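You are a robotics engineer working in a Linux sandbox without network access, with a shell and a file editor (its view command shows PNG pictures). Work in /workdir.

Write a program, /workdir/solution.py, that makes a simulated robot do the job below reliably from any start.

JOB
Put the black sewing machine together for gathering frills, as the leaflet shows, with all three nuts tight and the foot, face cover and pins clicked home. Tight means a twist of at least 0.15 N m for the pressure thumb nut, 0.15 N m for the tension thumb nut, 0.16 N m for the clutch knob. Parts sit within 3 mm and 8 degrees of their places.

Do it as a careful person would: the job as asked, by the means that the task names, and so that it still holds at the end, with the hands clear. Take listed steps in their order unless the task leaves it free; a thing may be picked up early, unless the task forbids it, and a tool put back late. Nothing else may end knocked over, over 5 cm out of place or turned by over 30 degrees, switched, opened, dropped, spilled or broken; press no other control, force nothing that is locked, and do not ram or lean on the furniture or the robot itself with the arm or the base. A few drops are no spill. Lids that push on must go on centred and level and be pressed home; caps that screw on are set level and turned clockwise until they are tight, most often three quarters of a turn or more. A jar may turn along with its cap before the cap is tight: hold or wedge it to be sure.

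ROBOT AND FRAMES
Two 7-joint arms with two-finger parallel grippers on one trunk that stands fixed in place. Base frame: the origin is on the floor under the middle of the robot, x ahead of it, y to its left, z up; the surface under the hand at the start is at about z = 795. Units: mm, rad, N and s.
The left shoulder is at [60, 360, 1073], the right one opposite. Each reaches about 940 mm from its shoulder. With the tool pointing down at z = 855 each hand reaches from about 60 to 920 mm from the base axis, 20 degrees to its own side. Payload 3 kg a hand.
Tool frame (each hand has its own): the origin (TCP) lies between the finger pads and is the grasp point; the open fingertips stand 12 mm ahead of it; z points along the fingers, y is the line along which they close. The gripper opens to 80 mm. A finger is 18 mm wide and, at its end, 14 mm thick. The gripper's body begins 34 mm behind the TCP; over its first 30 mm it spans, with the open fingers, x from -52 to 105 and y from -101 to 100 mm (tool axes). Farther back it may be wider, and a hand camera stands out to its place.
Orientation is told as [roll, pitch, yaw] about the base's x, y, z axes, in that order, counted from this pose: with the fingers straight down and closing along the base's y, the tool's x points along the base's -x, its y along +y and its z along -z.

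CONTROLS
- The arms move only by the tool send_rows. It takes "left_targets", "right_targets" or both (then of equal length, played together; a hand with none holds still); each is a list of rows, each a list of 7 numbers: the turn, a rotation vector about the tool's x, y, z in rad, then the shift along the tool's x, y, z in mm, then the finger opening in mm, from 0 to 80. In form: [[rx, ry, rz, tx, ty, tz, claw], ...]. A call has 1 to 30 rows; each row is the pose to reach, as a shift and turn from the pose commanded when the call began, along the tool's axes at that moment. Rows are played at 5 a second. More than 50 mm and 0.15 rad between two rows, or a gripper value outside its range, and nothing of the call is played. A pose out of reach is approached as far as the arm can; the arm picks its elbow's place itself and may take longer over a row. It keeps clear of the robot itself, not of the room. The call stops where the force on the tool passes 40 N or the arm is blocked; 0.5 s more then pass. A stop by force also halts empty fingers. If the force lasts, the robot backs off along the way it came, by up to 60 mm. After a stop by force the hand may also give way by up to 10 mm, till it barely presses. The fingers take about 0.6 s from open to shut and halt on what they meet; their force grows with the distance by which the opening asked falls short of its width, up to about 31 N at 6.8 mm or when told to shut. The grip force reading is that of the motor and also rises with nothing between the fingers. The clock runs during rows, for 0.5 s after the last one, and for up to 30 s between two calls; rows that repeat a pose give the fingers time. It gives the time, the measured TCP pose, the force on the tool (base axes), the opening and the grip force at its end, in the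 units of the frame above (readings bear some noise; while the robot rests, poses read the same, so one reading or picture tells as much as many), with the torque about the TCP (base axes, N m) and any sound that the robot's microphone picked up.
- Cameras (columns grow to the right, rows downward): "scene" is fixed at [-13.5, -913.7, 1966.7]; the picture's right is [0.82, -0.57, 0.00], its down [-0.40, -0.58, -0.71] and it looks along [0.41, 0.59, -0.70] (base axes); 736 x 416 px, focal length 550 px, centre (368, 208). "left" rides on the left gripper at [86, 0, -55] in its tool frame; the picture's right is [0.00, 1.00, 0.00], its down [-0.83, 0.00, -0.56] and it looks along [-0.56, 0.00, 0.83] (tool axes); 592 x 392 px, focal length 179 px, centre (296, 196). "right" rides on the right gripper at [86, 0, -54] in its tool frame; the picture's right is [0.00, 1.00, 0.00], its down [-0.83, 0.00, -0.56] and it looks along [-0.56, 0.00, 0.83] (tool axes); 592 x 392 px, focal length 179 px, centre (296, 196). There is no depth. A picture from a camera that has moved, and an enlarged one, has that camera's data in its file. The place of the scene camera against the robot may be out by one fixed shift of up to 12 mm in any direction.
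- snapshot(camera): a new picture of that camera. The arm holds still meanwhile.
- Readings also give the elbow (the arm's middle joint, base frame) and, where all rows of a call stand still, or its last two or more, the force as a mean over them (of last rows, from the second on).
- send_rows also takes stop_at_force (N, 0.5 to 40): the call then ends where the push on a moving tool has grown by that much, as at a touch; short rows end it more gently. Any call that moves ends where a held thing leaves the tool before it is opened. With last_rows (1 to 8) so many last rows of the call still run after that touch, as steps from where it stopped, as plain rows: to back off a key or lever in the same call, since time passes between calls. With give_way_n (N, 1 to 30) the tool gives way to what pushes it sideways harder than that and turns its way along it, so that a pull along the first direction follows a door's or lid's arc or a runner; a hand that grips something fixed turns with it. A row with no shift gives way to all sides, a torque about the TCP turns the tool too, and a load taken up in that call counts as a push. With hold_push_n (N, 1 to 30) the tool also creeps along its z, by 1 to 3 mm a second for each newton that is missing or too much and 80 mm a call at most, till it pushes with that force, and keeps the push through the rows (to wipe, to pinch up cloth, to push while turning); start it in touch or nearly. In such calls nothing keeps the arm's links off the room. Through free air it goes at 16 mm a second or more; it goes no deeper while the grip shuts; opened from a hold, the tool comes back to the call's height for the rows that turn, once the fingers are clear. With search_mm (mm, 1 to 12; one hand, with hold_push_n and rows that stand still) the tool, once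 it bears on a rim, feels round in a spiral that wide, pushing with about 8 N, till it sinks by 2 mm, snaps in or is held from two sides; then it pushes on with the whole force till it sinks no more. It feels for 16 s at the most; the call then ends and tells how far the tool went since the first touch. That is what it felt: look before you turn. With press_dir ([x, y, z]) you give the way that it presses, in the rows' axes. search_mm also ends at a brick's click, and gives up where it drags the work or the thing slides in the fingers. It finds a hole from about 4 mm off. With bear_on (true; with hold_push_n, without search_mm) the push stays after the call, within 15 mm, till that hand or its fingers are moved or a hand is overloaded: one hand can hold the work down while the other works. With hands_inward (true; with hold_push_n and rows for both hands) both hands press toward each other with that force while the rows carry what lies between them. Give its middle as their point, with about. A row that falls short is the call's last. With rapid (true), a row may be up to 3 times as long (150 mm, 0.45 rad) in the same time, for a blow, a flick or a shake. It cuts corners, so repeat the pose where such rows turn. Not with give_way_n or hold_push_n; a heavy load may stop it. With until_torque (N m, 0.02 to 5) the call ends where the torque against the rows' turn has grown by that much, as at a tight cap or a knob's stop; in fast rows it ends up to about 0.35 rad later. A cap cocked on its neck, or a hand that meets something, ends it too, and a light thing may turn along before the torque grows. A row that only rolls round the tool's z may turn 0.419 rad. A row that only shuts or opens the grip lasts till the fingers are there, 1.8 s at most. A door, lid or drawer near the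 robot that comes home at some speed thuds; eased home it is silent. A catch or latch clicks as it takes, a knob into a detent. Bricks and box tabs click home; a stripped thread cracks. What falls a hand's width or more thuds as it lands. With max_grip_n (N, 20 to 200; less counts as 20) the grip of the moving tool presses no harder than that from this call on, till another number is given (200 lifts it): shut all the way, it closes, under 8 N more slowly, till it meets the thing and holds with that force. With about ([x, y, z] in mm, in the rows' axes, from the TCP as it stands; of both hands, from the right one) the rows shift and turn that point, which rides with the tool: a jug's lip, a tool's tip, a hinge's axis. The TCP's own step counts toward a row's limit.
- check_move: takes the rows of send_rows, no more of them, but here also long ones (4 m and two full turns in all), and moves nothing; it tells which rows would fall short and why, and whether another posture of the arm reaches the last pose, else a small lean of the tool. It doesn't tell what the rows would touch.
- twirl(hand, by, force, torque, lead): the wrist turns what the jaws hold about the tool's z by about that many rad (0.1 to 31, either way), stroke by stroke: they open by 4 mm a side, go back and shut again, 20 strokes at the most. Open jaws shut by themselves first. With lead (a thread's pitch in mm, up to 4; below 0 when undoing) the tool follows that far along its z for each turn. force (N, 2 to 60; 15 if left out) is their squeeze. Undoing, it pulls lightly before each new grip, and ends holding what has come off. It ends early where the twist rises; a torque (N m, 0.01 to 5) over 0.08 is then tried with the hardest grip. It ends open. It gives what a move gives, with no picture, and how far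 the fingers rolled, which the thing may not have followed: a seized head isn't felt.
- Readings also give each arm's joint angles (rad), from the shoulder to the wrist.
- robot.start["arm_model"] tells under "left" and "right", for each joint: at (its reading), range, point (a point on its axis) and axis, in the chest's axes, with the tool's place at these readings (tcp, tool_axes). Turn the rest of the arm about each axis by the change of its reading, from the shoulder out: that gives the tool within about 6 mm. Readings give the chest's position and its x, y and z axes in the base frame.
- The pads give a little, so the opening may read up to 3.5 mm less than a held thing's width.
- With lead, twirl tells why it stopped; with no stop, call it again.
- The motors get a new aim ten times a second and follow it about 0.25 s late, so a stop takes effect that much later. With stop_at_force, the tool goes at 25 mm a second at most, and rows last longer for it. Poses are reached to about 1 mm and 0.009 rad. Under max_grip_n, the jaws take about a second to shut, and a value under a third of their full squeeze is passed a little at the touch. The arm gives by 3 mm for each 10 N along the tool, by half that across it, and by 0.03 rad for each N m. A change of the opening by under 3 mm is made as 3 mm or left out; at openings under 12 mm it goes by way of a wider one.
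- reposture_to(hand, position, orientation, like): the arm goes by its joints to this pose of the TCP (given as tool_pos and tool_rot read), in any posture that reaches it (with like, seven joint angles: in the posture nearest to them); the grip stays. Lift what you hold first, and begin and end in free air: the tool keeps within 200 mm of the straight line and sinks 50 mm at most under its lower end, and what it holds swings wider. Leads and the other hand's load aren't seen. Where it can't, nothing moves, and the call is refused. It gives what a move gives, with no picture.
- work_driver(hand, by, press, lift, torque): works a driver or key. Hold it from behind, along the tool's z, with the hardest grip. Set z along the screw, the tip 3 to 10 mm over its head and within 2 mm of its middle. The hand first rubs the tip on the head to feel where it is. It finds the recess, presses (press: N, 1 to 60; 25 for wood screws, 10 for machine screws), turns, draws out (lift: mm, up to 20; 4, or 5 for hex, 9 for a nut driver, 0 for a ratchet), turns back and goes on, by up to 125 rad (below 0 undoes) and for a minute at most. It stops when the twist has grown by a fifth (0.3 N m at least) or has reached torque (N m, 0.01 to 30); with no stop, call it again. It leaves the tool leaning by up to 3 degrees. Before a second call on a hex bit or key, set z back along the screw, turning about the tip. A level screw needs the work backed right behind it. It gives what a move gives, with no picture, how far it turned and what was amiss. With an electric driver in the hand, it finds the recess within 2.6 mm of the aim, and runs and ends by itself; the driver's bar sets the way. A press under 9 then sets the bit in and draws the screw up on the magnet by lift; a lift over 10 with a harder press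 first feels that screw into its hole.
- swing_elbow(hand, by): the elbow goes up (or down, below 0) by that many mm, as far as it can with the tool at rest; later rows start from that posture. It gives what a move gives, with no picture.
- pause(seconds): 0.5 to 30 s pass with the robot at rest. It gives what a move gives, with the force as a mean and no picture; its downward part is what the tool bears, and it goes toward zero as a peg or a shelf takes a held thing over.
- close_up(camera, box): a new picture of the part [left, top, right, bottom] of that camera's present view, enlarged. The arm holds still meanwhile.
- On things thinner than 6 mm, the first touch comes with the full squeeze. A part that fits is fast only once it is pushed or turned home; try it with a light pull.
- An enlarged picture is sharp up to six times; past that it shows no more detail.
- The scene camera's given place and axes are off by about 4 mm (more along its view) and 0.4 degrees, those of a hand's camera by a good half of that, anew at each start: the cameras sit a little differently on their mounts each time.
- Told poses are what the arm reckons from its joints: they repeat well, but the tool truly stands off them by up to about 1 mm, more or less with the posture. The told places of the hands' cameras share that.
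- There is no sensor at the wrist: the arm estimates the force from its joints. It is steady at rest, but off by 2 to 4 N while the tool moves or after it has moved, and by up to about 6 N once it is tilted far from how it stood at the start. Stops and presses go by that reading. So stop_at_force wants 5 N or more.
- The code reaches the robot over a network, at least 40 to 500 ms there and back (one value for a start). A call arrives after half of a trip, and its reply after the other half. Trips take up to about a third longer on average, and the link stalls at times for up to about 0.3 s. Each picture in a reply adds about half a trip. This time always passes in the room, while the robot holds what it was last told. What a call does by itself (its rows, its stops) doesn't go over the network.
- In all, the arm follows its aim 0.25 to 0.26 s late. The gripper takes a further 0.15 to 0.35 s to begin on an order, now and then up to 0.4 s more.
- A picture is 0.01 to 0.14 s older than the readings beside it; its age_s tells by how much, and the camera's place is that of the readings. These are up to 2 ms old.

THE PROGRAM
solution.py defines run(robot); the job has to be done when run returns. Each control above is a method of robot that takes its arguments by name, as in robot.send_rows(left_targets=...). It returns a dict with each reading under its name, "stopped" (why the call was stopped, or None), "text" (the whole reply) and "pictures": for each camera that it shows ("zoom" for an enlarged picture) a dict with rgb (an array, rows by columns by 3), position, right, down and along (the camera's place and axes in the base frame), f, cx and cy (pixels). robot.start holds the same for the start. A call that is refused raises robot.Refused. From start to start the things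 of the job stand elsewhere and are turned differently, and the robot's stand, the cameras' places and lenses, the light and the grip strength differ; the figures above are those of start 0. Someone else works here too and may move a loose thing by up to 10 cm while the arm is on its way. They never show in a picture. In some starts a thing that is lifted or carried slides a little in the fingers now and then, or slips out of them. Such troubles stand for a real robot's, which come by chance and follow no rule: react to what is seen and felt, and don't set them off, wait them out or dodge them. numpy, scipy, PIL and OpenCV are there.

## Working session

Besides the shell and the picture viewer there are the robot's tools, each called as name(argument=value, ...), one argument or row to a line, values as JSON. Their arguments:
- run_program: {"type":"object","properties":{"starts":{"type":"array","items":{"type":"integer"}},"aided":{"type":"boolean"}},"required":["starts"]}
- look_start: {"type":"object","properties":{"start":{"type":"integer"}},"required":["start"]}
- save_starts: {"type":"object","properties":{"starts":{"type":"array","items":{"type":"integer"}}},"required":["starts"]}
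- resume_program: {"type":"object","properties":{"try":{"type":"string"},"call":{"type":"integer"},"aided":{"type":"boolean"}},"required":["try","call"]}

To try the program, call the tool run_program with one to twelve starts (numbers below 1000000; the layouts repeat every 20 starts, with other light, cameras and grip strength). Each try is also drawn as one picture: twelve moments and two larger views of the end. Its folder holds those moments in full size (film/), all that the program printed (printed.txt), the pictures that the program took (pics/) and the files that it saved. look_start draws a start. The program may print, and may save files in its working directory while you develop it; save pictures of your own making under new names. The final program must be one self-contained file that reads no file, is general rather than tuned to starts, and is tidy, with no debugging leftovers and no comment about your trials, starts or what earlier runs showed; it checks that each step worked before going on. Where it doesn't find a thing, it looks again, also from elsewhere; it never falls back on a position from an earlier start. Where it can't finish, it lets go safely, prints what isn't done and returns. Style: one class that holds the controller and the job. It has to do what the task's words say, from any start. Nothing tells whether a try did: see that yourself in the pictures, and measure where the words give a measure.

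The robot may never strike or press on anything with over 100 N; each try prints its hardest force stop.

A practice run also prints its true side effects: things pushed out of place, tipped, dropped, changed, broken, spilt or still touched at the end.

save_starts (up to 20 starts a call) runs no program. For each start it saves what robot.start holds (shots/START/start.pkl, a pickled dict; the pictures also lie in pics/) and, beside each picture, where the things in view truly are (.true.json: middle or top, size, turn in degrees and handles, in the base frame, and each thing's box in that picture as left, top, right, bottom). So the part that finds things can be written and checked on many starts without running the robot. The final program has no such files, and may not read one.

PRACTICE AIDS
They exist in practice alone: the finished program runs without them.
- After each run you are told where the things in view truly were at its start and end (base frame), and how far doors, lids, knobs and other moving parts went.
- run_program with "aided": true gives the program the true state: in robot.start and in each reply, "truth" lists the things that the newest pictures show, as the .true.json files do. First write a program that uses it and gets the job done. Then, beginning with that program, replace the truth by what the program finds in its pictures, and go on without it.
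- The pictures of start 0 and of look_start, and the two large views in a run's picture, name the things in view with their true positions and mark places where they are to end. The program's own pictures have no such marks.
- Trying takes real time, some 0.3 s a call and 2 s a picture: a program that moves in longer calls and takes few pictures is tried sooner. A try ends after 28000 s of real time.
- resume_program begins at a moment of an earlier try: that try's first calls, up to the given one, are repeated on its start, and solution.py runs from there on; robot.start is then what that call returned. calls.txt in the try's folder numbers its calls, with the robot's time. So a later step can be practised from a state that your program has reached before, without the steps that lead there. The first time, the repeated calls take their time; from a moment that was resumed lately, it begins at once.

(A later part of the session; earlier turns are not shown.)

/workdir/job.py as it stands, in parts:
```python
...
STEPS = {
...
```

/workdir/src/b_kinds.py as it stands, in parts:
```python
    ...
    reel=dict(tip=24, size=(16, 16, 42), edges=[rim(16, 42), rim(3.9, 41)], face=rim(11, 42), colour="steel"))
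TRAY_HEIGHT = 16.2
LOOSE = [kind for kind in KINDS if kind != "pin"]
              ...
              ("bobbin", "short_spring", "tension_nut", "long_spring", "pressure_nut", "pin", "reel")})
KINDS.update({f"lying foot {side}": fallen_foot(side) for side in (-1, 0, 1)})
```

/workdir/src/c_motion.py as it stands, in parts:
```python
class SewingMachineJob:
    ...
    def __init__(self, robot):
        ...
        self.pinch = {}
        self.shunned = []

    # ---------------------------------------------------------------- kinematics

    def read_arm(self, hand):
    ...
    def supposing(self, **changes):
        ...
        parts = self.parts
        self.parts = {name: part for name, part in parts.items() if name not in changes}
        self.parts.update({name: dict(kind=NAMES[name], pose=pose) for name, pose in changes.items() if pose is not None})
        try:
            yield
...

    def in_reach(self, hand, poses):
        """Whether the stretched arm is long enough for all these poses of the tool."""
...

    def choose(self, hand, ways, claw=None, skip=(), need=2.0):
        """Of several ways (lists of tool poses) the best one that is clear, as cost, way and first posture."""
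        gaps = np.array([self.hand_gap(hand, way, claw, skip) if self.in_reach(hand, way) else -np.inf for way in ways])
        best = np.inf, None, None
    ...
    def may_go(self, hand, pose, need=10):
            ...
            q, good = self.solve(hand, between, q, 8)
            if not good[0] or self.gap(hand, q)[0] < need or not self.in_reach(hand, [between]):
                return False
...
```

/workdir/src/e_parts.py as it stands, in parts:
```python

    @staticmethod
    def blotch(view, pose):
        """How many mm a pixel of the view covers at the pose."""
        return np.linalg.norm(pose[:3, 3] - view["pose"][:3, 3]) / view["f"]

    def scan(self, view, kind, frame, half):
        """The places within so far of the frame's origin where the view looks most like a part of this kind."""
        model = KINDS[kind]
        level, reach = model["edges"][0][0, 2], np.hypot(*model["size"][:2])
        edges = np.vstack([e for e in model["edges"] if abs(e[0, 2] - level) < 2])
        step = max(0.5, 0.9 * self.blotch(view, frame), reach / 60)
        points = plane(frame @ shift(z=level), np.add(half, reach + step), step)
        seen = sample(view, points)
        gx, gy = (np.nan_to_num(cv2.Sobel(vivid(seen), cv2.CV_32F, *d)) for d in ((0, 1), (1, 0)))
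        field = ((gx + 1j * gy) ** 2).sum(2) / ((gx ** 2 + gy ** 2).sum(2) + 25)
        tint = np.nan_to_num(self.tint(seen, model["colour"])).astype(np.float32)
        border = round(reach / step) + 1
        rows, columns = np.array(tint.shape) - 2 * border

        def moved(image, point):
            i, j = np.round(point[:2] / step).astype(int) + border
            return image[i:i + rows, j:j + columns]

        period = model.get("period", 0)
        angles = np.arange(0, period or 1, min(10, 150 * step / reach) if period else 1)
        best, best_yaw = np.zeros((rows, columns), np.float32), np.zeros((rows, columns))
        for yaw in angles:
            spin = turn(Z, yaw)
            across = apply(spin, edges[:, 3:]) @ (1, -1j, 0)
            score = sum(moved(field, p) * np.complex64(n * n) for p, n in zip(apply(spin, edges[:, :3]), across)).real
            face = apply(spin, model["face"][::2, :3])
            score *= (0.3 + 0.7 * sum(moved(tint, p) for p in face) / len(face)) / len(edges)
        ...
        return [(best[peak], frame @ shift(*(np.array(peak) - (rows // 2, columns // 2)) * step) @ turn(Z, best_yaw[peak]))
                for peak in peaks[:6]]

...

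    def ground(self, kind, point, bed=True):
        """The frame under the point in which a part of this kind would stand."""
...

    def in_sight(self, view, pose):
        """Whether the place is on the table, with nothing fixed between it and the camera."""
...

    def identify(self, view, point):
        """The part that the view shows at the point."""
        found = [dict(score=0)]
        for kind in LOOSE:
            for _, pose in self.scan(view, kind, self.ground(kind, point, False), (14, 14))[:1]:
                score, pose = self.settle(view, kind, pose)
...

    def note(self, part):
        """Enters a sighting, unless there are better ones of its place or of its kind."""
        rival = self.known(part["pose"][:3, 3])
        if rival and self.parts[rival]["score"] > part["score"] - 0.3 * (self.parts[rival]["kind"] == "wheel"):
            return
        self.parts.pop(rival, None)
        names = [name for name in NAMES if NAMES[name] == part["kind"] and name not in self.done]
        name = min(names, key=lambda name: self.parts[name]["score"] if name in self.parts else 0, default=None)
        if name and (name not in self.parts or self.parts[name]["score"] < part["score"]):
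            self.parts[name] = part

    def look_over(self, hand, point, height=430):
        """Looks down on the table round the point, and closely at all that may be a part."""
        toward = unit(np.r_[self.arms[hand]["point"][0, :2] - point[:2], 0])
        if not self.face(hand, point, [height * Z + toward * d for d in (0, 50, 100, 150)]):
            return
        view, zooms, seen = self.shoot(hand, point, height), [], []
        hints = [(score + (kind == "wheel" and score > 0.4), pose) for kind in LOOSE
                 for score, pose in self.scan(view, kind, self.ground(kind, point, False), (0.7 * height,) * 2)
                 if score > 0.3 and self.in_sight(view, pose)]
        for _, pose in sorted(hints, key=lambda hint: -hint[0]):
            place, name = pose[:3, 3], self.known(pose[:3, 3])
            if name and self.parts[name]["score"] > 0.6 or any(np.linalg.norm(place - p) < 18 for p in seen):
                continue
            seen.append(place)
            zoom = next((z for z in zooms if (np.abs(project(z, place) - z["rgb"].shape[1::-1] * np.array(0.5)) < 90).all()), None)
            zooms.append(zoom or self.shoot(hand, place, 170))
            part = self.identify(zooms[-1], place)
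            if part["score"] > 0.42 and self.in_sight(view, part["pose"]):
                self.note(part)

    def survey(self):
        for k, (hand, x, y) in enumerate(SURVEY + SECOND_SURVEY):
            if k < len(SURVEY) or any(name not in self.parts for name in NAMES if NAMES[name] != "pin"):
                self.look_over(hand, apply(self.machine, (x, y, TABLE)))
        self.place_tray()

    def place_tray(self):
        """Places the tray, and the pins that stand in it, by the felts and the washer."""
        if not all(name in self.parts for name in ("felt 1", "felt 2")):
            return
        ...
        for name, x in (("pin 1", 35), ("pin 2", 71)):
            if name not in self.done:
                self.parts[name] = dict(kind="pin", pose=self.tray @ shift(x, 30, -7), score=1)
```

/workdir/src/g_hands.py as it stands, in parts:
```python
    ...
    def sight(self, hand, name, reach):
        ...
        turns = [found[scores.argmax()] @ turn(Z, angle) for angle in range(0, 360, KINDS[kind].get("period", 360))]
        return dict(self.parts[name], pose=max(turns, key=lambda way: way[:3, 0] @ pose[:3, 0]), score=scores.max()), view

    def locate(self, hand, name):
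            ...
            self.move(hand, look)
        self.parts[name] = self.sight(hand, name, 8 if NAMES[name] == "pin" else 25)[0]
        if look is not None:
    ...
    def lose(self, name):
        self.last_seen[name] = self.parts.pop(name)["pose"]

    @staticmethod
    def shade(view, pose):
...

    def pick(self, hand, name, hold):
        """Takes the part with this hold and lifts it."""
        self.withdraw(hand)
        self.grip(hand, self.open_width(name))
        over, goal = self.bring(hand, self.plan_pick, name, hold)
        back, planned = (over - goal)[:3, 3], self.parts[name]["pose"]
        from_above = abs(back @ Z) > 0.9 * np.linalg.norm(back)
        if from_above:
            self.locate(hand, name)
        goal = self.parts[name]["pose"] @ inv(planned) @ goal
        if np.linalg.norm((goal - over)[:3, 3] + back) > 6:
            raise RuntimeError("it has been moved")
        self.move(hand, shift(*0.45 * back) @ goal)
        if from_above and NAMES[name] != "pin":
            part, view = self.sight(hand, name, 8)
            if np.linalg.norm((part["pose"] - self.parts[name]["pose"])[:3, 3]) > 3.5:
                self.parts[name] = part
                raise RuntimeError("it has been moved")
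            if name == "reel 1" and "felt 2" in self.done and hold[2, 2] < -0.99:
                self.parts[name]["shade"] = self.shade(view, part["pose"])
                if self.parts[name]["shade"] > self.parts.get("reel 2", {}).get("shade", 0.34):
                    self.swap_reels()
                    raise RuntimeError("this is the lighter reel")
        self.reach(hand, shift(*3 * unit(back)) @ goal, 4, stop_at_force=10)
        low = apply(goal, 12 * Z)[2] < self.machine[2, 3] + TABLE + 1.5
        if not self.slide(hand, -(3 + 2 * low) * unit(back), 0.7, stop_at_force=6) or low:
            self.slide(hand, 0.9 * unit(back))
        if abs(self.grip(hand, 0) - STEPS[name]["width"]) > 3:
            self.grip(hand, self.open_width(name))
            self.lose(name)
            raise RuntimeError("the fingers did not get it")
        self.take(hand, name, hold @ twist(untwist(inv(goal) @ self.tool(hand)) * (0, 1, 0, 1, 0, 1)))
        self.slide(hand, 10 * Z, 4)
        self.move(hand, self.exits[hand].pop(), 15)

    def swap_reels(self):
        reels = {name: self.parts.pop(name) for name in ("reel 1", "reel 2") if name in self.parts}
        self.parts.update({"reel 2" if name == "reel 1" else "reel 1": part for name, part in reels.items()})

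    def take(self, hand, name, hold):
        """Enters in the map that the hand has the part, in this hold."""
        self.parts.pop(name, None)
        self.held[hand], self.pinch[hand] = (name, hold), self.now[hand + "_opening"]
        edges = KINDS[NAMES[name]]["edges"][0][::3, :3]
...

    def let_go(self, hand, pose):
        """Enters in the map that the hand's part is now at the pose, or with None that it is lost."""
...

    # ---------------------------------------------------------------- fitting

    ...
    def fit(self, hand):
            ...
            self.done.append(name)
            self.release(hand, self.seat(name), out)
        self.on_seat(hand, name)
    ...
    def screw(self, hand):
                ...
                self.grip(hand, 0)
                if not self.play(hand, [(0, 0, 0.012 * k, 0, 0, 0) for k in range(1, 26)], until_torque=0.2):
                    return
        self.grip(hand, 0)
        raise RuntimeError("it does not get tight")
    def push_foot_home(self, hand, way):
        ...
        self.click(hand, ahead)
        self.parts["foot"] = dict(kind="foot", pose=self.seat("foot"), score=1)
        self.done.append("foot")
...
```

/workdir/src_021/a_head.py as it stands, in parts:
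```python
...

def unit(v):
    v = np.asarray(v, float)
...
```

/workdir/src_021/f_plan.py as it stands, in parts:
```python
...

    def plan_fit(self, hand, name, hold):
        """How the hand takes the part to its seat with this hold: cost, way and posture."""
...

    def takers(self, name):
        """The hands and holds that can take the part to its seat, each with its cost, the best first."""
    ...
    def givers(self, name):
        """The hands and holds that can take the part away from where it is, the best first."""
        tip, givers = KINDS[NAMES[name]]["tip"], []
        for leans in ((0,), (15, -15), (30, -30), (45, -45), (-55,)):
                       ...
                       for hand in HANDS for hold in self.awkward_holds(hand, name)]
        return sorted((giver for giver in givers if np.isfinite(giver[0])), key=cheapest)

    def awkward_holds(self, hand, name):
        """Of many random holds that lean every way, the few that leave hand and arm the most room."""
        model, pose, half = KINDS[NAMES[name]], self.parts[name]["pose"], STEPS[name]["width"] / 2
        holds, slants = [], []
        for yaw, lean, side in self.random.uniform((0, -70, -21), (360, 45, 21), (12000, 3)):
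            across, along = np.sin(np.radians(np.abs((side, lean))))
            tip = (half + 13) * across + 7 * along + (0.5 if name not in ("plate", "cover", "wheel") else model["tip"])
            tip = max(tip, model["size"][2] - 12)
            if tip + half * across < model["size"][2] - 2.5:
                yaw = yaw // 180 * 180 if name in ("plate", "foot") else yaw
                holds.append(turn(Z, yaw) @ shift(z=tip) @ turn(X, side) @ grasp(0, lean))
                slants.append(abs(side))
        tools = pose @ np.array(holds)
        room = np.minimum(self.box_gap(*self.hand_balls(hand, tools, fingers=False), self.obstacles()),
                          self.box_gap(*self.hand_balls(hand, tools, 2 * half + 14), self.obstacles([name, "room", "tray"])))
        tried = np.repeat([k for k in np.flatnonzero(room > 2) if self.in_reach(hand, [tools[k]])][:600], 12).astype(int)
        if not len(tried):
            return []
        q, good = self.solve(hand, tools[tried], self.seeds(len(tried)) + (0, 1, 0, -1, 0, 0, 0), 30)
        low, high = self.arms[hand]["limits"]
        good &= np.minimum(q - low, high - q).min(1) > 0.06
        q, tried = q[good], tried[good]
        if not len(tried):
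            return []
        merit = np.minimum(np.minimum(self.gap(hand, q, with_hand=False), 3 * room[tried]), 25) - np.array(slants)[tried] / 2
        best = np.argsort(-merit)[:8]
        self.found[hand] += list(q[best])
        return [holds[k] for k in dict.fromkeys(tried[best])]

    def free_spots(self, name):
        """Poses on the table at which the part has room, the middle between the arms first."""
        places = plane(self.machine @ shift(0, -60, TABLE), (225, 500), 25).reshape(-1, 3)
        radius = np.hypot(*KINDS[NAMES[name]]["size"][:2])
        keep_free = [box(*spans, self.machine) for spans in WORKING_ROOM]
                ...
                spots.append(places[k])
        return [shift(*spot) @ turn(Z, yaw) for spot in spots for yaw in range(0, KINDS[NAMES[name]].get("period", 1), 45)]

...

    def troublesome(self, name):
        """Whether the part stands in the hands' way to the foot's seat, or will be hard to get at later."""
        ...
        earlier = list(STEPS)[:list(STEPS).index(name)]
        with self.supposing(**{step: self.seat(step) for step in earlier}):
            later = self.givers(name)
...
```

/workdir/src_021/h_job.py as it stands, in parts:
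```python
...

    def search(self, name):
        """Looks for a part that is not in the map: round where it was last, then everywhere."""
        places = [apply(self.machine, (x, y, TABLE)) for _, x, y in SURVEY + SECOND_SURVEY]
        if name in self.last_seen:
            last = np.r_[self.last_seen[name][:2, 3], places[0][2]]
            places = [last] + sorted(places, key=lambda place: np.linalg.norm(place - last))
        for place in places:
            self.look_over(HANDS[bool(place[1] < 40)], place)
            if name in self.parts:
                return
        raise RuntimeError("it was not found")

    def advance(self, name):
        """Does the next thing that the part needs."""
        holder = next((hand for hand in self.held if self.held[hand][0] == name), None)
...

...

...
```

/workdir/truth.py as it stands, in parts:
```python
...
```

```bash
cd /workdir && python - <<'E'
def sub(f,a,b,n=1):
    s=open('src/'+f).read(); assert s.count(a)>=1,(f,a); assert n==0 or s.count(a)==n,(f,a,s.count(a)); open('src/'+f,'w').write(s.replace(a,b))
def between(f,a,b,new):
    s=open('src/'+f).read(); i=s.index(a); j=s.index(b,i) if b else len(s); open('src/'+f,'w').write(s[:i]+new+s[j:])
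sub('b_kinds.py','TRAY_HEIGHT = 16.2','TRAY_HEIGHT, TRAY_FLOOR = 16.2, 10')
sub('b_kinds.py','''KINDS.update({f"lying foot {side}": fallen_foot(side) for side in (-1, 0, 1)})
''','''KINDS.update({f"lying foot {side}": fallen_foot(side) for side in (-1, 0, 1)})


def placed(kind, pose):
    """An entry of the map."""
    return dict(kind=kind, pose=pose, score=1)


def upright(part):
    return KINDS[part["kind"]].get("upright", np.eye(4))


def toppled(name):
    """The kinds that a part can be once it has fallen over."""
    return [kind for kind, model in KINDS.items() if model.get("of") == NAMES[name]]
''')
m='c_motion.py'
sub(m,'''        self.parts = {name: part for name, part in parts.items() if name not in changes}
        self.parts.update({name: dict(kind=NAMES[name], pose=pose) for name, pose in changes.items() if pose is not None})
''','''        self.parts = {name: part for name, part in {**parts, **changes}.items() if part}
''')
sub(m,"        self.shunned = []\n","        self.shunned = []\n        self.refuted = []\n        self.taken = set()\n")
e='e_parts.py'
sub(e,"for peak in peaks[:6]]","for peak in peaks[:6 + 10 * ('of' in model)]]")
between(e,"    def ground(","    def in_sight",'''    def ground(self, kind, point):
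        """The frame at about the point in which a part of this kind would stand: on the bed, tray or table."""
        x, y, z = apply(inv(self.machine), point)
        if z > -20:
            return self.machine @ shift(x, y, 0)
        on_stand = "tray" in KINDS[kind]
        on_tray = on_stand if self.tray is None else (np.abs(apply(inv(self.tray), point)[:2]) < (95, 57)).all()
        return self.machine @ shift(x, y, TABLE + on_tray * (TRAY_HEIGHT if on_stand else TRAY_FLOOR))

''')
sub(e,'''    def identify(self, view, point):
        """The part that the view shows at the point."""
        found = [dict(score=0)]
        for kind in LOOSE:
            for _, pose in self.scan(view, kind, self.ground(kind, point, False), (14, 14))[:1]:''','''    def identify(self, view, point, kinds):
        """The part, of one of these kinds, that the view shows at the point."""
        found = [dict(score=0)]
        for kind in kinds:
            for _, pose in self.scan(view, kind, self.ground(kind, point), (14, 14))[:1]:''')
between(e,"    def note(","    def survey(",'''    def note(self, part):
        """Enters a sighting, unless it has proved false twice or there are better ones of its place or kind."""
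        kind, place = part["kind"], part["pose"][:3, 3]
        rival = self.known(place)
        if rival and self.parts[rival]["score"] > part["score"] - 0.3 * (self.parts[rival]["kind"] == "wheel"):
            return
        if sum(false["kind"] == kind and np.linalg.norm(false["pose"][:3, 3] - place) < 10 for false in self.refuted) > 1:
            return
        self.parts.pop(rival, None)
        names = [name for name in NAMES if NAMES[name] == KINDS[kind].get("of", kind) and name not in self.done]
        name = min(names, key=lambda name: self.parts[name]["score"] if name in self.parts else 0, default=None)
        if name and (name not in self.parts or self.parts[name]["score"] < part["score"] and "of" not in KINDS[kind]):
            self.parts[name] = part

    def look_over(self, hand, point, height=430, lost=None):
        """Looks down on the table round the point, and closely at all that may be a part.

        A lost part is also looked for on the bed, and lying on its side.
        """
        toward = unit(np.r_[self.arms[hand]["point"][0, :2] - point[:2], 0])
        if not self.face(hand, point, [height * Z + toward * d for d in (0, 50, 100, 150)]):
            return
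        view, zooms, seen = self.shoot(hand, point, height), [], []
        kinds = LOOSE + (toppled(lost) if lost else [])
        fields = [(kind, self.ground(kind, point), (0.7 * height,) * 2) for kind in kinds]
        fields += [(kind, self.machine, (85, 176)) for kind in kinds if lost and KINDS[kind].get("of", kind) == NAMES[lost]]
        hints = [(score + (kind == "wheel" and score > 0.4), pose) for kind, frame, half in fields
                 for score, pose in self.scan(view, kind, frame, half) if score > 0.3 and self.in_sight(view, pose)]
        for _, pose in sorted(hints, key=lambda hint: -hint[0]):
            place, name = pose[:3, 3], self.known(pose[:3, 3])
            if name and self.parts[name]["score"] > 0.6 or any(np.linalg.norm(place - p) < 18 for p in seen):
                continue
            seen.append(place)
            zoom = next((z for z in zooms if (np.abs(project(z, place) - z["rgb"].shape[1::-1] * np.array(0.5)) < 90).all()), None)
            zooms.append(zoom or self.shoot(hand, place, 170))
            own = [kind for kind, frame, _ in fields if frame is self.machine]
            part = self.identify(zooms[-1], place, own if place[2] > self.machine[2, 3] - 20 else kinds)
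            if part["score"] > 0.42 and self.in_sight(view, part["pose"]):
                self.note(part)

''')
sub(e,'''            if name not in self.done:
                self.parts[name] = dict(kind="pin", pose=self.tray @ shift(x, 30, -7), score=1)''','''            if name not in self.taken:
                self.parts[name] = placed("pin", self.tray @ shift(x, 30, -7))''')
f='f_plan.py'
between(f,"    @staticmethod\n    def open_width","    def plan_fit",'''    @staticmethod
    def width(name, hold):
        """How wide the part is between the fingers, across it or from end to end."""
        return KINDS[NAMES[name]]["size"][2] if abs(hold[2, 1]) > 0.7 else STEPS[name]["width"]

    @staticmethod
    def aside(hold):
        """How far the fingers will push the part along the table as they shut."""
        return inv(hold)[1, 3] if abs(hold[2, 1]) < 0.01 else 0

    def open_width(self, name, hold):
        return min(80, self.width(name, hold) + 14 + 2 * abs(self.aside(hold)))

    def seat(self, name):
        return self.machine @ STEPS[name]["seat"]

    def plan_pick(self, hand, name, hold, spot=None):
        """How the hand gets this hold on the part, where it is or at the spot: cost, way and posture."""
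        part = spot or self.parts[name]
        pose, grip = part["pose"], upright(part) @ hold
        if grip[2, 2] > -0.45:
            return np.inf, None, None
        turns = range(0, 360, KINDS[part["kind"]].get("period", 30 if grip[2, 2] < -0.99 else 15))
        from_front = part["kind"] == "foot" and grip[2, 2] > -0.54
        back = pose @ shift(-45, 0, 45) @ inv(pose) if from_front else shift(z=HOVER)
        ways = [[back @ pose @ turn(Z, angle) @ grip, pose @ turn(Z, angle) @ grip] for angle in turns]
        on_bed = pose[2, 3] > self.machine[2, 3] - 5
        with self.supposing(**{name: part}):
            return self.choose(hand, ways, self.open_width(name, hold), [name, "room", "tray"] + ["machine"] * bool(on_bed))

''')
between(f,"    def takers(","        tip, givers =",'''    def takers(self, name, holds=None):
        """The hands and holds that can take the part to its seat, each with its cost, the best first."""
        takers = [(self.plan_fit(hand, name, hold)[0] + self.doubt[hand], hand, hold)
                  for hand in HANDS for hold in holds or STEPS[name]["grasps"]]
        return ranked(takers)[:4]

    def givers(self, name):
        """The hands and holds that can take the standing part away from where it is, the best first."""
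''')
sub(f,"        return sorted((giver for giver in givers if np.isfinite(giver[0])), key=cheapest)","        return ranked(givers)")
sub(f,'''        for yaw, lean, side in self.random.uniform((0, -70, -21), (360, 45, 21), (12000, 3)):
''','''        for k, (yaw, lean, side) in enumerate(self.random.uniform((0, -70, -21), (360, 45, 21), (12000, 3))):
            side, aside = (side, 0) if k % 3 or "period" in model else (0, np.sign(side) * (35 - half))
''')
sub(f,'''                holds.append(turn(Z, yaw) @ shift(z=tip) @ turn(X, side) @ grasp(0, lean))
                slants.append(abs(side))
        tools = pose @ np.array(holds)
        room = np.minimum(self.box_gap(*self.hand_balls(hand, tools, fingers=False), self.obstacles()),
                          self.box_gap(*self.hand_balls(hand, tools, 2 * half + 14), self.obstacles([name, "room", "tray"])))
''','''                holds.append(turn(Z, yaw) @ shift(0, aside, tip) @ turn(X, side) @ grasp(0, lean))
                slants.append(abs(side) + abs(aside))
        tools = pose @ np.array(holds)
        narrow, wide = (self.box_gap(*self.hand_balls(hand, tools, claw), self.obstacles([name, "room", "tray"]))
                        for claw in (2 * half + 14, 80))
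        room = np.minimum(self.box_gap(*self.hand_balls(hand, tools, fingers=False), self.obstacles()),
                          np.where([self.aside(hold) ** 2 > 1 for hold in holds], wide, narrow))
''')
sub(f,'''    def free_spots(self, name):
        """Poses on the table at which the part has room, the middle between the arms first."""''','''    def free_spots(self, name, kind):
        """Where the part, standing or lying as this kind, has room, the middle between the arms first."""''')
sub(f,'radius = np.hypot(*KINDS[NAMES[name]]["size"][:2])','radius = np.hypot(*KINDS[kind]["size"][:2])')
between(f,"        return [shift(*spot) @ turn(Z, yaw) for spot in spots","    def troublesome",'''        poses = [shift(*spot) @ turn(Z, yaw) for spot in spots for yaw in range(0, KINDS[kind].get("period", 1), 45)]
        return [placed(kind, pose) for pose in [self.machine @ spot for spot in BED_SPOTS] * (kind == "foot") + poses]

    def parking_spot(self, hand):
        """A free spot at which the hand can put down what it holds, standing if that can be."""
        name, hold = self.held[hand]
        for kind in [NAMES[name]] + toppled(name):
            best = np.inf, None
            for spot in self.free_spots(name, kind):
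                best = min(best, (self.plan_pick(hand, name, hold, spot)[0], spot), key=cheapest)
                if best[0] < 4:
                    break
            if best[1]:
                return best[1]
        raise RuntimeError("there is no room to put it down")

    def plan_relay(self, name, kind, takers, givers, limit=np.inf):
        """The hand, hold and spot by which the part gets to where one of the takers can have it as this kind."""
        best = limit, None
        for spot in self.free_spots(name, kind) if takers and givers else []:
            onward = min(fit + self.plan_pick(hand, name, hold, spot)[0] for fit, hand, hold in takers)
            for cost, hand, hold in givers[:8]:
                if cost + onward < best[0]:
                    there = self.plan_pick(hand, name, hold, spot)[0] / 2
                    best = min(best, (cost + there + onward, (hand, hold, spot)), key=cheapest)
            if best[1] and best[0] < givers[0][0] + takers[0][0] + 8:
                break
        return best[1]

    def plan_direct(self, name, takers):
        """The cost of the best way straight to the seat, and its hand and hold."""
        return min(((fit + self.plan_pick(hand, name, hold)[0], (hand, hold, None)) for fit, hand, hold in takers),
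                   key=cheapest, default=(np.inf, None))

    def plan_standing(self, name):
        """The hand and hold that take the part on, and the spot where it is to be taken anew, if it must be."""
        takers = self.takers(name)
        cost, direct = self.plan_direct(name, takers)
        awkward = takers and cost > takers[0][0] + 7
        return awkward and self.plan_relay(name, NAMES[name], takers, self.givers(name), cost) or cost < np.inf and direct

    def plan_toppled(self, name):
        """The same for a part that lies. A pin goes straight to its socket; the others are stood up first."""
        part = self.parts[name]
        kind, tip, back = part["kind"], KINDS[part["kind"]]["tip"], inv(upright(part))
        holds = [back @ turn(Z, yaw) @ grasp(max(tip, 0.5 + 9 * np.sin(np.radians(abs(lean)))), lean)
                 for yaw in (0, 90, 180, 270) for lean in ((0,) if kind == "lying pin" else (30, 18, 0, -20, -42, -52))]
        givers = ranked((self.plan_pick(hand, name, hold)[0] + self.doubt[hand], hand, hold) for hand in HANDS for hold in holds)
        if kind == "lying pin":
            takers = self.takers(name, [shift(z=16) @ hold for hold in holds[::2]])
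            cost, plan = self.plan_direct(name, takers)
            plan = cost < 16 and plan
        else:
            takers = self.takers(name) + [(6, hand, grasp(KINDS[NAMES[name]]["tip"])) for hand in HANDS]
            plan = self.plan_relay(name, NAMES[name], takers, [giver for giver in givers if giver[2][2, 2] < -0.55], 30)
            takers = [(0, hand, hold) for hand in HANDS for hold in holds if hold[2, 2] < -0.7]
        return plan or self.plan_relay(name, kind, takers, givers)

''')
sub(f,"{step: self.seat(step) for step in earlier}","{step: placed(NAMES[step], self.seat(step)) for step in earlier}")
sub('a_head.py','''def unit(v):''','''def ranked(options):
    """The options that are possible, the cheapest first."""
    return sorted((option for option in options if np.isfinite(option[0])), key=cheapest)


def unit(v):''')
g='g_hands.py'
sub(g,'''        return dict(self.parts[name], pose=max(turns, key=lambda way: way[:3, 0] @ pose[:3, 0]), score=scores.max()), view''',
'''        pose = max(turns, key=lambda way: way[:3, 0] @ pose[:3, 0])
        return dict(self.parts[name], pose=pose, score=scores.max(), eye=view["pose"][:3, 3]), view''')
sub(g,'self.sight(hand, name, 8 if NAMES[name] == "pin" else 25)','self.sight(hand, name, 8 if self.parts[name]["kind"] == "pin" else 25)')
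sub(g,'''        self.last_seen[name] = self.parts.pop(name)["pose"]
''','''        self.refuted.append(self.parts.pop(name))
        self.last_seen[name] = self.refuted[-1]["pose"]
''')
between(g,"    def pick(","    def swap_reels",'''    def pick(self, hand, name, hold):
        """Takes the part with this hold and lifts it."""
        self.withdraw(hand)
        self.grip(hand, self.open_width(name, hold))
        over, goal = self.bring(hand, self.plan_pick, name, hold)
        back, planned = (over - goal)[:3, 3], self.parts[name]["pose"]
        from_above = abs(back @ Z) > 0.9 * np.linalg.norm(back)
        if from_above:
            self.locate(hand, name)
        goal = self.parts[name]["pose"] @ inv(planned) @ goal
        if np.linalg.norm((goal - over)[:3, 3] + back) > 6:
            raise RuntimeError("it has been moved")
        self.move(hand, shift(*0.45 * back) @ goal)
        if from_above and self.parts[name]["kind"] != "pin":
            self.look_again(hand, name, hold)
        self.reach(hand, shift(*3 * unit(back)) @ goal, 4, stop_at_force=10)
        tips = apply(goal, 12 * Z)
        low = tips[2] - 9 * abs(goal[2, 0]) < self.ground("case", tips)[2, 3] + 1.5
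        if not self.slide(hand, -(3 + 2 * low) * unit(back), 0.7, stop_at_force=6) or low:
            self.slide(hand, 0.9 * unit(back))
        if abs(self.grip(hand, 0) - self.width(name, hold)) > 4:
            self.grip(hand, self.open_width(name, hold))
            self.lose(name)
            raise RuntimeError("the fingers did not get it")
        part, slip = self.parts[name], untwist(inv(goal) @ self.tool(hand)) * (0, 1, 0, 1, 0, 1)
        self.take(hand, name, hold @ shift(y=self.aside(hold)) @ twist(slip))
        if not self.slide(hand, 10 * Z, 4, stop_at_force=22):
            self.release(hand, part, Z)
            self.lose(name)
            raise RuntimeError("it does not come up")
        self.move(hand, self.exits[hand].pop(), 15)

    def look_again(self, hand, name, hold):
        """Checks by a second look, from aslant, that the part is still there and as high as was thought."""
        first, (second, view) = self.parts[name], self.sight(hand, name, 12)
        apart = (second["pose"] - first["pose"])[:3, 3]
        if np.linalg.norm(apart) > 3.5:
            steep, slant = (ray / ray[2] for ray in (part["eye"] - part["pose"][:3, 3] for part in (first, second)))
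            rise = apart @ (steep - slant) / ((steep - slant) @ (steep - slant))
            rise = np.clip(rise, self.machine[2, 3] + TABLE - first["pose"][2, 3], 15)
            agree = np.linalg.norm(apart - rise * (steep - slant)) < 3.5
            if not agree or abs(rise) > 1.5:
                self.parts[name] = dict(first, pose=shift(*rise * steep) @ first["pose"]) if agree else second
                self.refuted += [second] * (not agree)
                raise RuntimeError("it is not quite where it seemed to be")
        if name == "reel 1" and "felt 2" in self.done and first["kind"] == "reel" and hold[2, 2] < -0.99:
            first["shade"] = self.shade(view, second["pose"])
            if first["shade"] > self.parts.get("reel 2", {}).get("shade", 0.34):
                self.swap_reels()
                raise RuntimeError("this is the lighter reel")

''')
sub(g,"        self.parts.pop(name, None)\n        self.held[hand]","        self.parts.pop(name)\n        self.taken.add(name)\n        self.held[hand]")
between(g,"    def let_go(","    # ---------------------------------------------------------------- fitting",'''    def let_go(self, hand, part):
        """Enters in the map where the hand's part now is, or with None that it is lost."""
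        self.last_seen[self.held[hand][0]] = self.carried(hand)
        name, _ = self.held.pop(hand)
        self.load[hand] = np.zeros((0, 4))
        if part:
            self.parts[name] = part

    def release(self, hand, part, out):
        """Opens the fingers round the part, enters it in the map and draws the hand out this way."""
        name, hold = self.held[hand]
        self.let_go(hand, part)
        self.grip(hand, self.width(name, hold) + (5 if name in ("case", "bobbin") else 9))
        self.slide(hand, 12 * out, 4)
        self.withdraw(hand)

    def put_down(self, hand, spot):
        name, hold = self.held[hand]
        _, goal = self.bring(hand, self.plan_pick, name, hold, spot)
        self.reach(hand, shift(z=35) @ goal, 15)
        if not self.slide(hand, -23 * Z, 3, stop_at_force=8):
            self.shunned.append(spot["pose"][:3, 3])
            raise RuntimeError("something stands where it was to be put")
        self.slide(hand, -16 * Z, 1, stop_at_force=6)
        there = self.carried(hand) @ inv(upright(spot))
        pose = shift(*there[:2, 3], spot["pose"][2, 3]) @ turn(Z, np.degrees(roll_pitch_yaw(there)[2]))
        self.release(hand, dict(spot, pose=pose), Z)
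        self.locate(hand, name)

''')
sub(g,'self.release(hand, self.seat(name), out)','self.release(hand, placed(NAMES[name], self.seat(name)), out)')
sub(g,'dict(kind="foot", pose=self.seat("foot"), score=1)','placed("foot", self.seat("foot"))')
sub(g,'''                if not self.play(hand, [(0, 0, 0.012 * k, 0, 0, 0) for k in range(1, 26)], until_torque=0.2):
                    return
''','''                if self.play(hand, [(0, 0, 0.012 * k, 0, 0, 0) for k in range(1, 26)], until_torque=0.2):
                    continue
                if self.depth(hand) < 4.5:
                    return
                self.call("twirl", hand, by=-25, force=30, lead=-1.0)
                break
''')
h='h_job.py'
between(h,"    def search(",None,'''    def search(self, name):
        """Looks for a part that is not in the map: round where it was last, everywhere, then from other places."""
        places = [apply(self.machine, (x, y, TABLE)) for _, x, y in SURVEY + SECOND_SURVEY]
        if name in self.last_seen:
            last = np.r_[self.last_seen[name][:2, 3], places[0][2]]
            places = [last] + sorted(places, key=lambda place: np.linalg.norm(place - last))
        for height, spread in ((430, 0), (340, 60)):
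            for place in places + self.random.normal(0, (spread, spread, 0), (len(places), 3)):
                self.look_over(HANDS[bool(place[1] < 40)], place, height, name)
                self.place_tray()
                if name in self.parts:
                    return
        raise LookupError(f"the {name} was not found")

    def advance(self, name):
        """Does the next thing that the part needs."""
        if self.held:
            holder = next(iter(self.held))
            self.put_down(holder, self.parking_spot(holder))
        elif name not in self.parts:
            self.search(name)
        else:
            plan = self.plan_toppled(name) if self.parts[name]["kind"] in toppled(name) else self.plan_standing(name)
            if not plan:
                self.lose(name)
                raise RuntimeError("no arm can take it to its seat")
            hand, hold, spot = plan
            self.pick(hand, name, hold)
            if spot:
                self.put_down(hand, spot)
            else:
                self.fit(hand)

    def make_room(self, name):
        """Moves a part that would be in the way, or hard to get at, to a better place."""
        with self.supposing(**dict.fromkeys(self.parts)):
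            takers = self.takers(name)
        relay = self.plan_relay(name, NAMES[name], takers, self.givers(name))
        if relay:
            self.pick(relay[0], name, relay[1])
            self.put_down(relay[0], relay[2])

    def attempt(self, action, *arguments):
        """Tells whether the action went through."""
        try:
            action(*arguments)
        except (RuntimeError, ValueError, self.robot.Refused) as trouble:
            print(*arguments, "-", trouble)
            return False
        return True

    def assemble(self):
        for action in (self.find_machine, self.calibrate, self.find_leaflet, self.survey):
            if not any(self.attempt(action) for _ in range(3)):
                raise LookupError("the machine and its parts could not be surveyed")
        for name in STEPS:
            if name in self.parts and not self.held and self.troublesome(name):
                self.attempt(self.make_room, name)
        for name in STEPS:
            for _ in range(20):
                if name not in self.done:
                    self.attempt(self.advance, name)
            if name not in self.done:
                raise LookupError(f"the {name} could not be fitted")

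    def clear_hand(self, hand):
        """Puts down what the hand holds, or lets go of it where it is stuck, and takes the arm away."""
        if hand in self.held and not any(self.attempt(self.advance, self.held[hand][0]) for _ in range(3) if hand in self.held):
            if hand in self.held:
                self.release(hand, None, -self.tool(hand)[:3, 2])
        self.withdraw(hand)
        self.park(hand)

    def work(self):
        try:
            self.assemble()
        except LookupError as failure:
            print("Giving up:", failure)
        for hand in sorted(HANDS, key=lambda hand: hand not in self.held):
            any(self.attempt(self.clear_hand, hand) for _ in range(3))
        left = [name for name in STEPS if name not in self.done]
        print("Not done: " + ", ".join(left) if left else "The machine is put together.")


def run(robot):
    SewingMachineJob(robot).work()
''')
E
sh build.sh; python - <<'E'
import re
s=open('/workdir/t_plan.py').read()
s=s.replace("r=J.plan_relay(n,tk,g) if g else None","r=J.plan_relay(n,NAMES[n],tk,g)").replace("J.parts[n]['pose']=r[2]","J.parts[n]=r[2]").replace("h,hold,spot=J.plan(n);","h,hold,spot=plan(J,n);").replace("J.parts[n]['pose']=spot; h,hold,sp2=J.plan(n)","J.parts[n]=spot; h,hold,sp2=plan(J,n)").replace("if __name__","def plan(J,n):\n    p=J.plan_standing(n)\n    if not p: raise RuntimeError('no plan')\n    return p\nif __name__").replace("if int(f.split('start')","if '022_' not in f and int(f.split('start')").replace("{lean(r[1])} {g[0][0]:.0f}]","{lean(r[1])} a{J.aside(r[1]):.0f} {g[0][0]:.0f}]")
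open('/workdir/t_plan.py','w').write(s)
E
(timeout 560 python t_plan.py 3 4 > o1.txt 2>&1 &  timeout 560 python t_plan.py 19 18 > o2.txt 2>&1; wait); cat o1.txt o2.txt
```

```text
3 [639. -80.] [bobbin STUCK] [reel 1 r29 a0 10] (49s) **bobbin: no plan** foot:l15/1>l4+5 pin :l0/1>r1+1 felt:l0/1>r1+2 66
4 [640. -30.] (27s) foot:l15/1>l3+4 shor:r15/3>l1+1 pres:l19/6>l1+1 reel:r15/6>r1+0 54
19 [640.  71.] [reel 2 STUCK] (47s) tens:r15/2>r1+1 pres:r15/2>l1+0 **reel 2: no plan** 85
18 [640. -30.] (36s) foot:l15/1>l3+4 shor:r15/3>r1+1 long:l49/7>r1+1 pres:r15/3>l1+1 64
```

```bash
cd /workdir && cat > t_awk.py <<'E'
from t_plan import *
k,name=int(sys.argv[1]),sys.argv[2]; J=world(k); part=J.parts[name]; pose=part['pose']; model=KINDS[NAMES[name]]; half=STEPS[name]['width']/2
print(apply(inv(J.machine),pose[:3,3]).round(),pose[:3,3].round(),[(n,apply(inv(J.machine),p['pose'][:3,3])[:2].round().tolist()) for n,p in J.parts.items() if 0<np.linalg.norm(p['pose'][:3,3]-pose[:3,3])<160])
rng=np.random.default_rng(0)
def ev(hand,X,Q):
    holds=[]
    for yaw,lean,side,aside,up in X:
        across,along=np.sin(np.radians(np.abs((side,lean))))
        tip=max((half+13+abs(aside))*across+7*along+0.5,model['size'][2]-18)+up
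        holds.append(turn(Z,yaw)@shift(0,aside,tip)@turn(X_,side)@grasp(0,lean))
    tools=pose@np.array(holds); tips=np.array([apply(h,12*Z)[2] for h in holds])
    body=J.box_gap(*J.hand_balls(hand,tools,fingers=False),J.obstacles())
    fing=np.array([J.box_gap(*J.hand_balls(hand,t,min(80,2*half+14+2*abs(x[3]))),J.obstacles([name,'room','tray']))[0] for t,x in zip(tools,X)])
    q,good=J.solve(hand,tools,Q,12); low,high=J.arms[hand]['limits']
    x,y,z=np.transpose([apply(inv(p),J.arms[hand]['point'][0]) for p in tools]); reach=716-np.hypot(np.hypot(x,y)-88,z+210)
    arm=J.gap(hand,q,with_hand=False); lim=np.minimum(q-low,high-q).min(1)
    cover=model['size'][2]-2.5-(tips+half*np.abs(np.sin(np.radians(X[:,2]))))
    m=np.min([3*body,3*fing,arm,2*reach+6,200*(lim-0.05),10*cover+10,np.where(good,99,-30)],0)
    return m,q,np.c_[body,fing,arm,reach,lim,cover,tips]
X_=np.eye(3)[0]
for hand in HANDS:
  for amax,smax in((0,21),(36-half,0),(36-half,10)):
    lo,hi=np.array((0,-70,-smax,-amax,0)),np.array((360,45,smax,amax,6))
    X=rng.uniform(lo,hi,(1500,5)); m,Q,I=ev(hand,X,J.seeds(len(X))+(0,1,0,-1,0,0,0))
    for it in range(14):
        b=np.argsort(-m)[:40]; X,Q,m,I=X[b],Q[b],m[b],I[b]; s=0.8**it
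        X2=np.clip(np.repeat(X,8,0)+rng.normal(0,1,(320,5))*(15,8,4,8,1)*s,lo,hi); m2,Q2,I2=ev(hand,X2,np.repeat(Q,8,0)+rng.normal(0,0.3*s,(320,7)))
        X,Q,m,I=np.r_[X,X2],np.r_[Q,Q2],np.r_[m,m2],np.r_[I,I2]
    b=m.argmax(); print(hand,round(m[b],1),X[b].round(),'body,fing,arm,reach,lim,cover,tip',I[b].round(1),Q[b].round(1),flush=True)
E
(python t_awk.py 3 bobbin > o1.txt 2>&1 & python t_awk.py 19 'reel 2' > o2.txt 2>&1; wait); cat o1.txt o2.txt
```

```text
[150.  87. -60.] [789.   7. 740.] [('reel 1', [187.0, -25.0])]
left 5.3 [ 34. -19.  12.   0.   0.] body,fing,arm,reach,lim,cover,tip [ 1.8  1.8  5.4 18.2  0.1 -0.5  7.5] [-0.1  1.5  1.   0.9 -0.8  0.9 -3.6]
left -8.5 [ 62. -14.   0. -26.   6.] body,fing,arm,reach,lim,cover,tip [-2.8 -2.8 -8.3 31.   0.4  1.   8. ] [ 0.   1.3  0.7  1.  -0.9  0.8 -2.9]
left 6.1 [ 53. -18.   5. -26.   1.] body,fing,arm,reach,lim,cover,tip [ 2.2  2.2  6.1 32.   0.4 -0.3  8.4] [-0.   1.4  0.8  1.  -0.8  0.7 -3.1]
right -11.2 [348.  28.  10.   0.   2.] body,fing,arm,reach,lim,cover,tip [ -3.4  -3.4 -11.2   7.3   0.4  -2.1   9.5] [ 0.4  1.3 -0.2  0.8  0.8  1.  -1.3]
right -30.0 [277.   0.   0.  -5.   6.] body,fing,arm,reach,lim,cover,tip [  6.8   6.8   5.8 -17.3   0.    2.5   6.5] [-2.8 -1.5  2.9  0.1  2.9 -0.6 -2.9]
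right -10.4 [170. -28. -10.  -4.   1.] body,fing,arm,reach,lim,cover,tip [ -3.4  -3.4 -10.4   6.6   0.3  -2.    9.4] [ 0.5  1.4 -0.3  0.7  0.9  1.1  1.8]
[196. -50. -60.] [836.  22. 740.] []
left 10.2 [111. -67.  20.   0.   6.] body,fing,arm,reach,lim,cover,tip [ 3.4  9.3 10.2 16.9  0.3  4.4 29.9] [0.1 1.4 0.4 0.9 1.1 0.8 1.5]
left 3.7 [ 91. -35.   0.  21.   4.] body,fing,arm,reach,lim,cover,tip [ 1.3  1.3  3.7  7.9  0.4 11.3 28.2] [ 0.5  1.4 -0.3  0.7  1.1  1.1  1.4]
left 8.2 [110. -67.   9. -19.   5.] body,fing,arm,reach,lim,cover,tip [ 2.8  3.   8.2  9.8  0.3  8.3 28.7] [0.1 1.5 0.5 0.8 1.  0.8 1.3]
right 3.8 [254. -61. -12.   0.   3.] body,fing,arm,reach,lim,cover,tip [ 1.3  1.3  3.8 -0.2  0.1  9.4 27. ] [ 0.4  1.6 -0.1  0.4  1.4  1.   1.6]
right -6.8 [253. -59.   0.  18.   1.] body,fing,arm,reach,lim,cover,tip [-2.3 -2.3 -6.5 -0.4  0.1 14.7 24.8] [0.2 1.6 0.5 0.5 0.6 0.7 1.5]
right 3.7 [260. -56. -10. -16.   6.] body,fing,arm,reach,lim,cover,tip [ 1.7  1.7  3.7 -0.7  0.2  6.9 29.9] [0.2 1.5 0.4 0.5 0.7 0.9 1.6]
```

```bash
cd /workdir && cat > t_awk2.py <<'E'
from t_plan import *
J=world(3); name='bobbin'; pose=J.parts[name]['pose']; pose=shift(*pose[:3,3]); hand='left'; low,high=J.arms[hand]['limits']
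for yaw,lean,aside,tip in [(0,0,26,3),(0,4,26,3),(0,8,26,3),(0,12,26,4),(20,8,26,4),(-20,8,26,4),(180,-4,-26,3),(180,-8,-26,4),(180,-12,-26,5),(200,-12,-26,5),(180,-8,-50,4),(0,8,50,4),(0,4,50,4)]:
    hold=turn(Z,yaw)@shift(0,aside,tip)@grasp(0,lean); tool=pose@hold
    q,good=J.solve(hand,tool,J.random.uniform(low,high,(600,7)),40); q=q[good&(np.minimum(q-low,high-q).min(1)>0.03)]
    body=J.box_gap(*J.hand_balls(hand,tool,fingers=False),J.obstacles())[0]
    x,y,z=apply(inv(tool),J.arms[hand]['point'][0]); reach=716-np.hypot(np.hypot(x,y)-88,z+210)
    if not len(q): print(yaw,lean,aside,'body',body.round(1),'reach',reach.round(),'none'); continue
    g=J.gap(hand,q,with_hand=False); b=g.argmax(); arm,r,_=J.arm_balls(hand,q[b]); link=J.arms[hand]['link']
    G=np.array([[J.box_gap(arm[:,i:i+1],r[i:i+1],[bx])[0] if link[i]>2 else 999 for bx in J.fixed['machine']] for i in range(len(r))]); i,j=np.unravel_index(G.argmin(),G.shape)
    print(yaw,lean,aside,'body',body.round(1),'reach',reach.round(),'arm',g[b].round(1),'ball',i,link[i],r[i],apply(inv(J.machine),arm[0,i]).round(),MACHINE[j],q[b].round(1))
E
python t_awk2.py
```

```text
0 0 26 body 3.6 reach -3.0 arm -32.7 ball 16 5 36 [-10. 101. 183.] ((-23, 23), (50, 98), (68, 197)) [ 0.5  1.5 -0.2  0.5  0.2  1.2  0.4]
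0 4 26 body -3.1 reach 10.0 arm -32.0 ball 19 5 50 [ 19. 116. 153.] ((-23, 23), (50, 98), (68, 197)) [ 0.   1.5  1.1  0.8 -1.2  1.2  0.7]
0 8 26 body -10.1 reach 22.0 arm -23.2 ball 19 5 50 [  6. 125. 144.] ((-23, 23), (50, 98), (68, 197)) [-0.   1.5  1.   0.9 -1.2  1.1  0.8]
0 12 26 body -16.5 reach 33.0 arm -11.7 ball 19 5 50 [ -6. 136. 134.] ((-23, 23), (50, 98), (68, 197)) [-0.1  1.6  1.3  1.  -1.6  1.2  0.9]
20 8 26 body -9.1 reach 24.0 arm -30.0 ball 19 5 50 [ -1. 118. 146.] ((-23, 23), (50, 98), (68, 197)) [-0.   1.5  1.   0.9 -1.3  1.1  1.2]
-20 8 26 body -9.1 reach 16.0 arm -21.8 ball 19 5 50 [ 16. 126. 145.] ((-23, 23), (50, 98), (68, 197)) [ 0.   1.5  0.9  0.9 -1.1  1.1  0.4]
180 -4 -26 body -2.7 reach 10.0 arm -31.1 ball 19 5 50 [ 19. 117. 153.] ((-23, 23), (50, 98), (68, 197)) [ 0.   1.6  1.1  0.8 -1.3  1.2 -2.4]
180 -8 -26 body -5.5 reach 22.0 arm -20.2 ball 19 5 50 [  6. 128. 145.] ((-23, 23), (50, 98), (68, 197)) [-0.1  1.7  1.4  0.9 -1.6  1.3 -2.3]
180 -12 -26 body -8.1 reach 33.0 arm -11.8 ball 19 5 50 [ -6. 136. 135.] ((-23, 23), (50, 98), (68, 197)) [-0.1  1.5  1.1  1.  -1.5  1.1 -2.2]
200 -12 -26 body -13.1 reach 33.0 arm -25.1 ball 19 5 50 [-12. 123. 139.] ((-23, 23), (50, 98), (68, 197)) [-0.1  1.6  1.2  1.  -1.6  1.2 -1.9]
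180 -8 -50 body -5.5 reach 32.0 arm 5.1 ball 19 5 50 [  6. 153. 145.] ((-23, 23), (50, 98), (68, 197)) [-0.2  1.6  1.3  1.  -1.6  1.2 -2.3]
0 8 50 body -9.1 reach 32.0 arm 3.1 ball 19 5 50 [  6. 151. 145.] ((-23, 23), (50, 98), (68, 197)) [-0.1  1.5  1.   1.  -1.3  1.1  0.8]
0 4 50 body -2.1 reach 19.0 arm -6.7 ball 19 5 50 [ 19. 141. 154.] ((-23, 23), (50, 98), (68, 197)) [-0.   1.5  1.   0.9 -1.1  1.1  0.7]
```

```bash
cd /workdir && cat > ed.py <<'E'
def sub(f,a,b,n=1):
    s=open('/workdir/src/'+f).read(); assert s.count(a)>=1,(f,a); assert n==0 or s.count(a)==n,(f,a,s.count(a)); open('/workdir/src/'+f,'w').write(s.replace(a,b))
def between(f,a,b,new):
    s=open('/workdir/src/'+f).read(); i=s.index(a); j=s.index(b,i) if b else len(s); open('/workdir/src/'+f,'w').write(s[:i]+new+s[j:])
m,d,e,f,g,h='c_motion.py','d_eyes.py','e_parts.py','f_plan.py','g_hands.py','h_job.py'
E
python - <<'E'
from ed import *
between(f,"    @staticmethod\n    def aside(","    def seat(",'''    def open_width(self, name, hold):
        return self.width(name, hold) + 14

''')
sub(g,"hold @ shift(y=self.aside(hold)) @ twist(slip)","hold @ twist(slip)")
between(m,"    def in_reach(","    def choose(",'''    def slack(self, hand, poses):
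        """By how much the stretched arm is longer than it needs to be, for each pose of the tool."""
        x, y, z, _ = (inv(poses) @ np.r_[self.arms[hand]["point"][0], 1]).T
        return 716 - np.hypot(np.hypot(x, y) - 88, z + 210)

''')
sub(m,"if self.in_reach(hand, way) else","if self.slack(hand, way).min() > 0 else")
sub(m,"not self.in_reach(hand, [between])","self.slack(hand, between) < 0")
sub(m,"skip=(), need=2.0","skip=(), need=1.2")
between(f,"    def awkward_holds(","    def free_spots(",'''    def awkward_holds(self, hand, name):
        """Breeds holds that lean every way, each with a posture, till hand and arm have the most room."""
        model, pose, half = KINDS[NAMES[name]], self.parts[name]["pose"], STEPS[name]["width"] / 2
        height, lowest = model["size"][2], model["tip"] if name in ("plate", "cover", "wheel") else 0.5
        low, high = self.arms[hand]["limits"]
        bounds = np.array([(0, -70, -21, 0), (360, 45, 21, 6)])
        genes = np.c_[self.random.uniform(*bounds, (1500, 4)), self.seeds(1500) + (0, 1, 0, -1, 0, 0, 0)]
        for spread in 0.85 ** np.arange(20):
            yaw, lean, side, rise = np.clip(genes[:, :4], *bounds).T
            yaw = np.round(yaw / 180) * 180 if name in ("plate", "foot") else yaw
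            across, along = np.sin(np.radians(np.abs((side, lean))))
            tip = np.maximum((half + 13) * across + 7 * along + lowest, height - 18) + rise
            holds = np.array([shift(z=z) for z in tip])
            holds[:, :3, :3] = Rotation.from_euler("ZXY", np.c_[yaw, side, -lean], degrees=True).as_matrix()
            holds = holds @ grasp(0)
            tools = pose @ holds
            q, good = self.solve(hand, tools, genes[:, 4:], 12)
            merit = np.min([3 * self.box_gap(*self.hand_balls(hand, tools, fingers=False), self.obstacles()),
                            3 * self.box_gap(*self.hand_balls(hand, tools, 2 * half + 14), self.obstacles([name, "room", "tray"])),
                            self.gap(hand, q, with_hand=False), 2 * self.slack(hand, tools) + 2,
                            200 * np.minimum(q - low, high - q).min(1) - 12, 10 * (height - tip - half * across) - 18,
                            np.where(good, 25 - abs(side) / 3, -50)], axis=0)
            best = np.argsort(-merit)[:40]
            genes = np.c_[yaw, lean, side, rise, q][best]
            noise = self.random.normal(0, (15, 8, 4, 1, *[0.3] * 7), (280, 11))
            genes = np.r_[genes, np.tile(genes, (7, 1)) + spread * noise]
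        best = best[merit[best] > 0][::10]
        self.found[hand] += list(q[best])
        return holds[best]

''')
E
sh build.sh; sed -i 's/ a{J.aside(r\[1\]):.0f}//' t_plan.py; (timeout 560 python t_plan.py 3 4 > o1.txt 2>&1 &  timeout 560 python t_plan.py 19 18 > o2.txt 2>&1; wait); cat o1.txt o2.txt
```

```text
3 [639. -80.] [reel 1 r29 10] (34s) bobb:l22/16>l1+4 foot:l15/1>l4+5 pin :l0/1>r1+1 felt:l0/1>r1+2 49
4 [640. -30.] (16s) foot:l15/1>l3+4 shor:l15/3>l1+1 pres:l23/6>l1+1 reel:r15/6>r1+0 34
19 [640.  71.] [reel 2 r62 21] (21s) tens:l15/2>l1+1 pres:r15/2>l1+0 34
18 [640. -30.] (18s) foot:l15/1>l3+4 shor:r15/3>r1+1 long:l49/6>r1+1 pres:r15/3>l1+1 35
```

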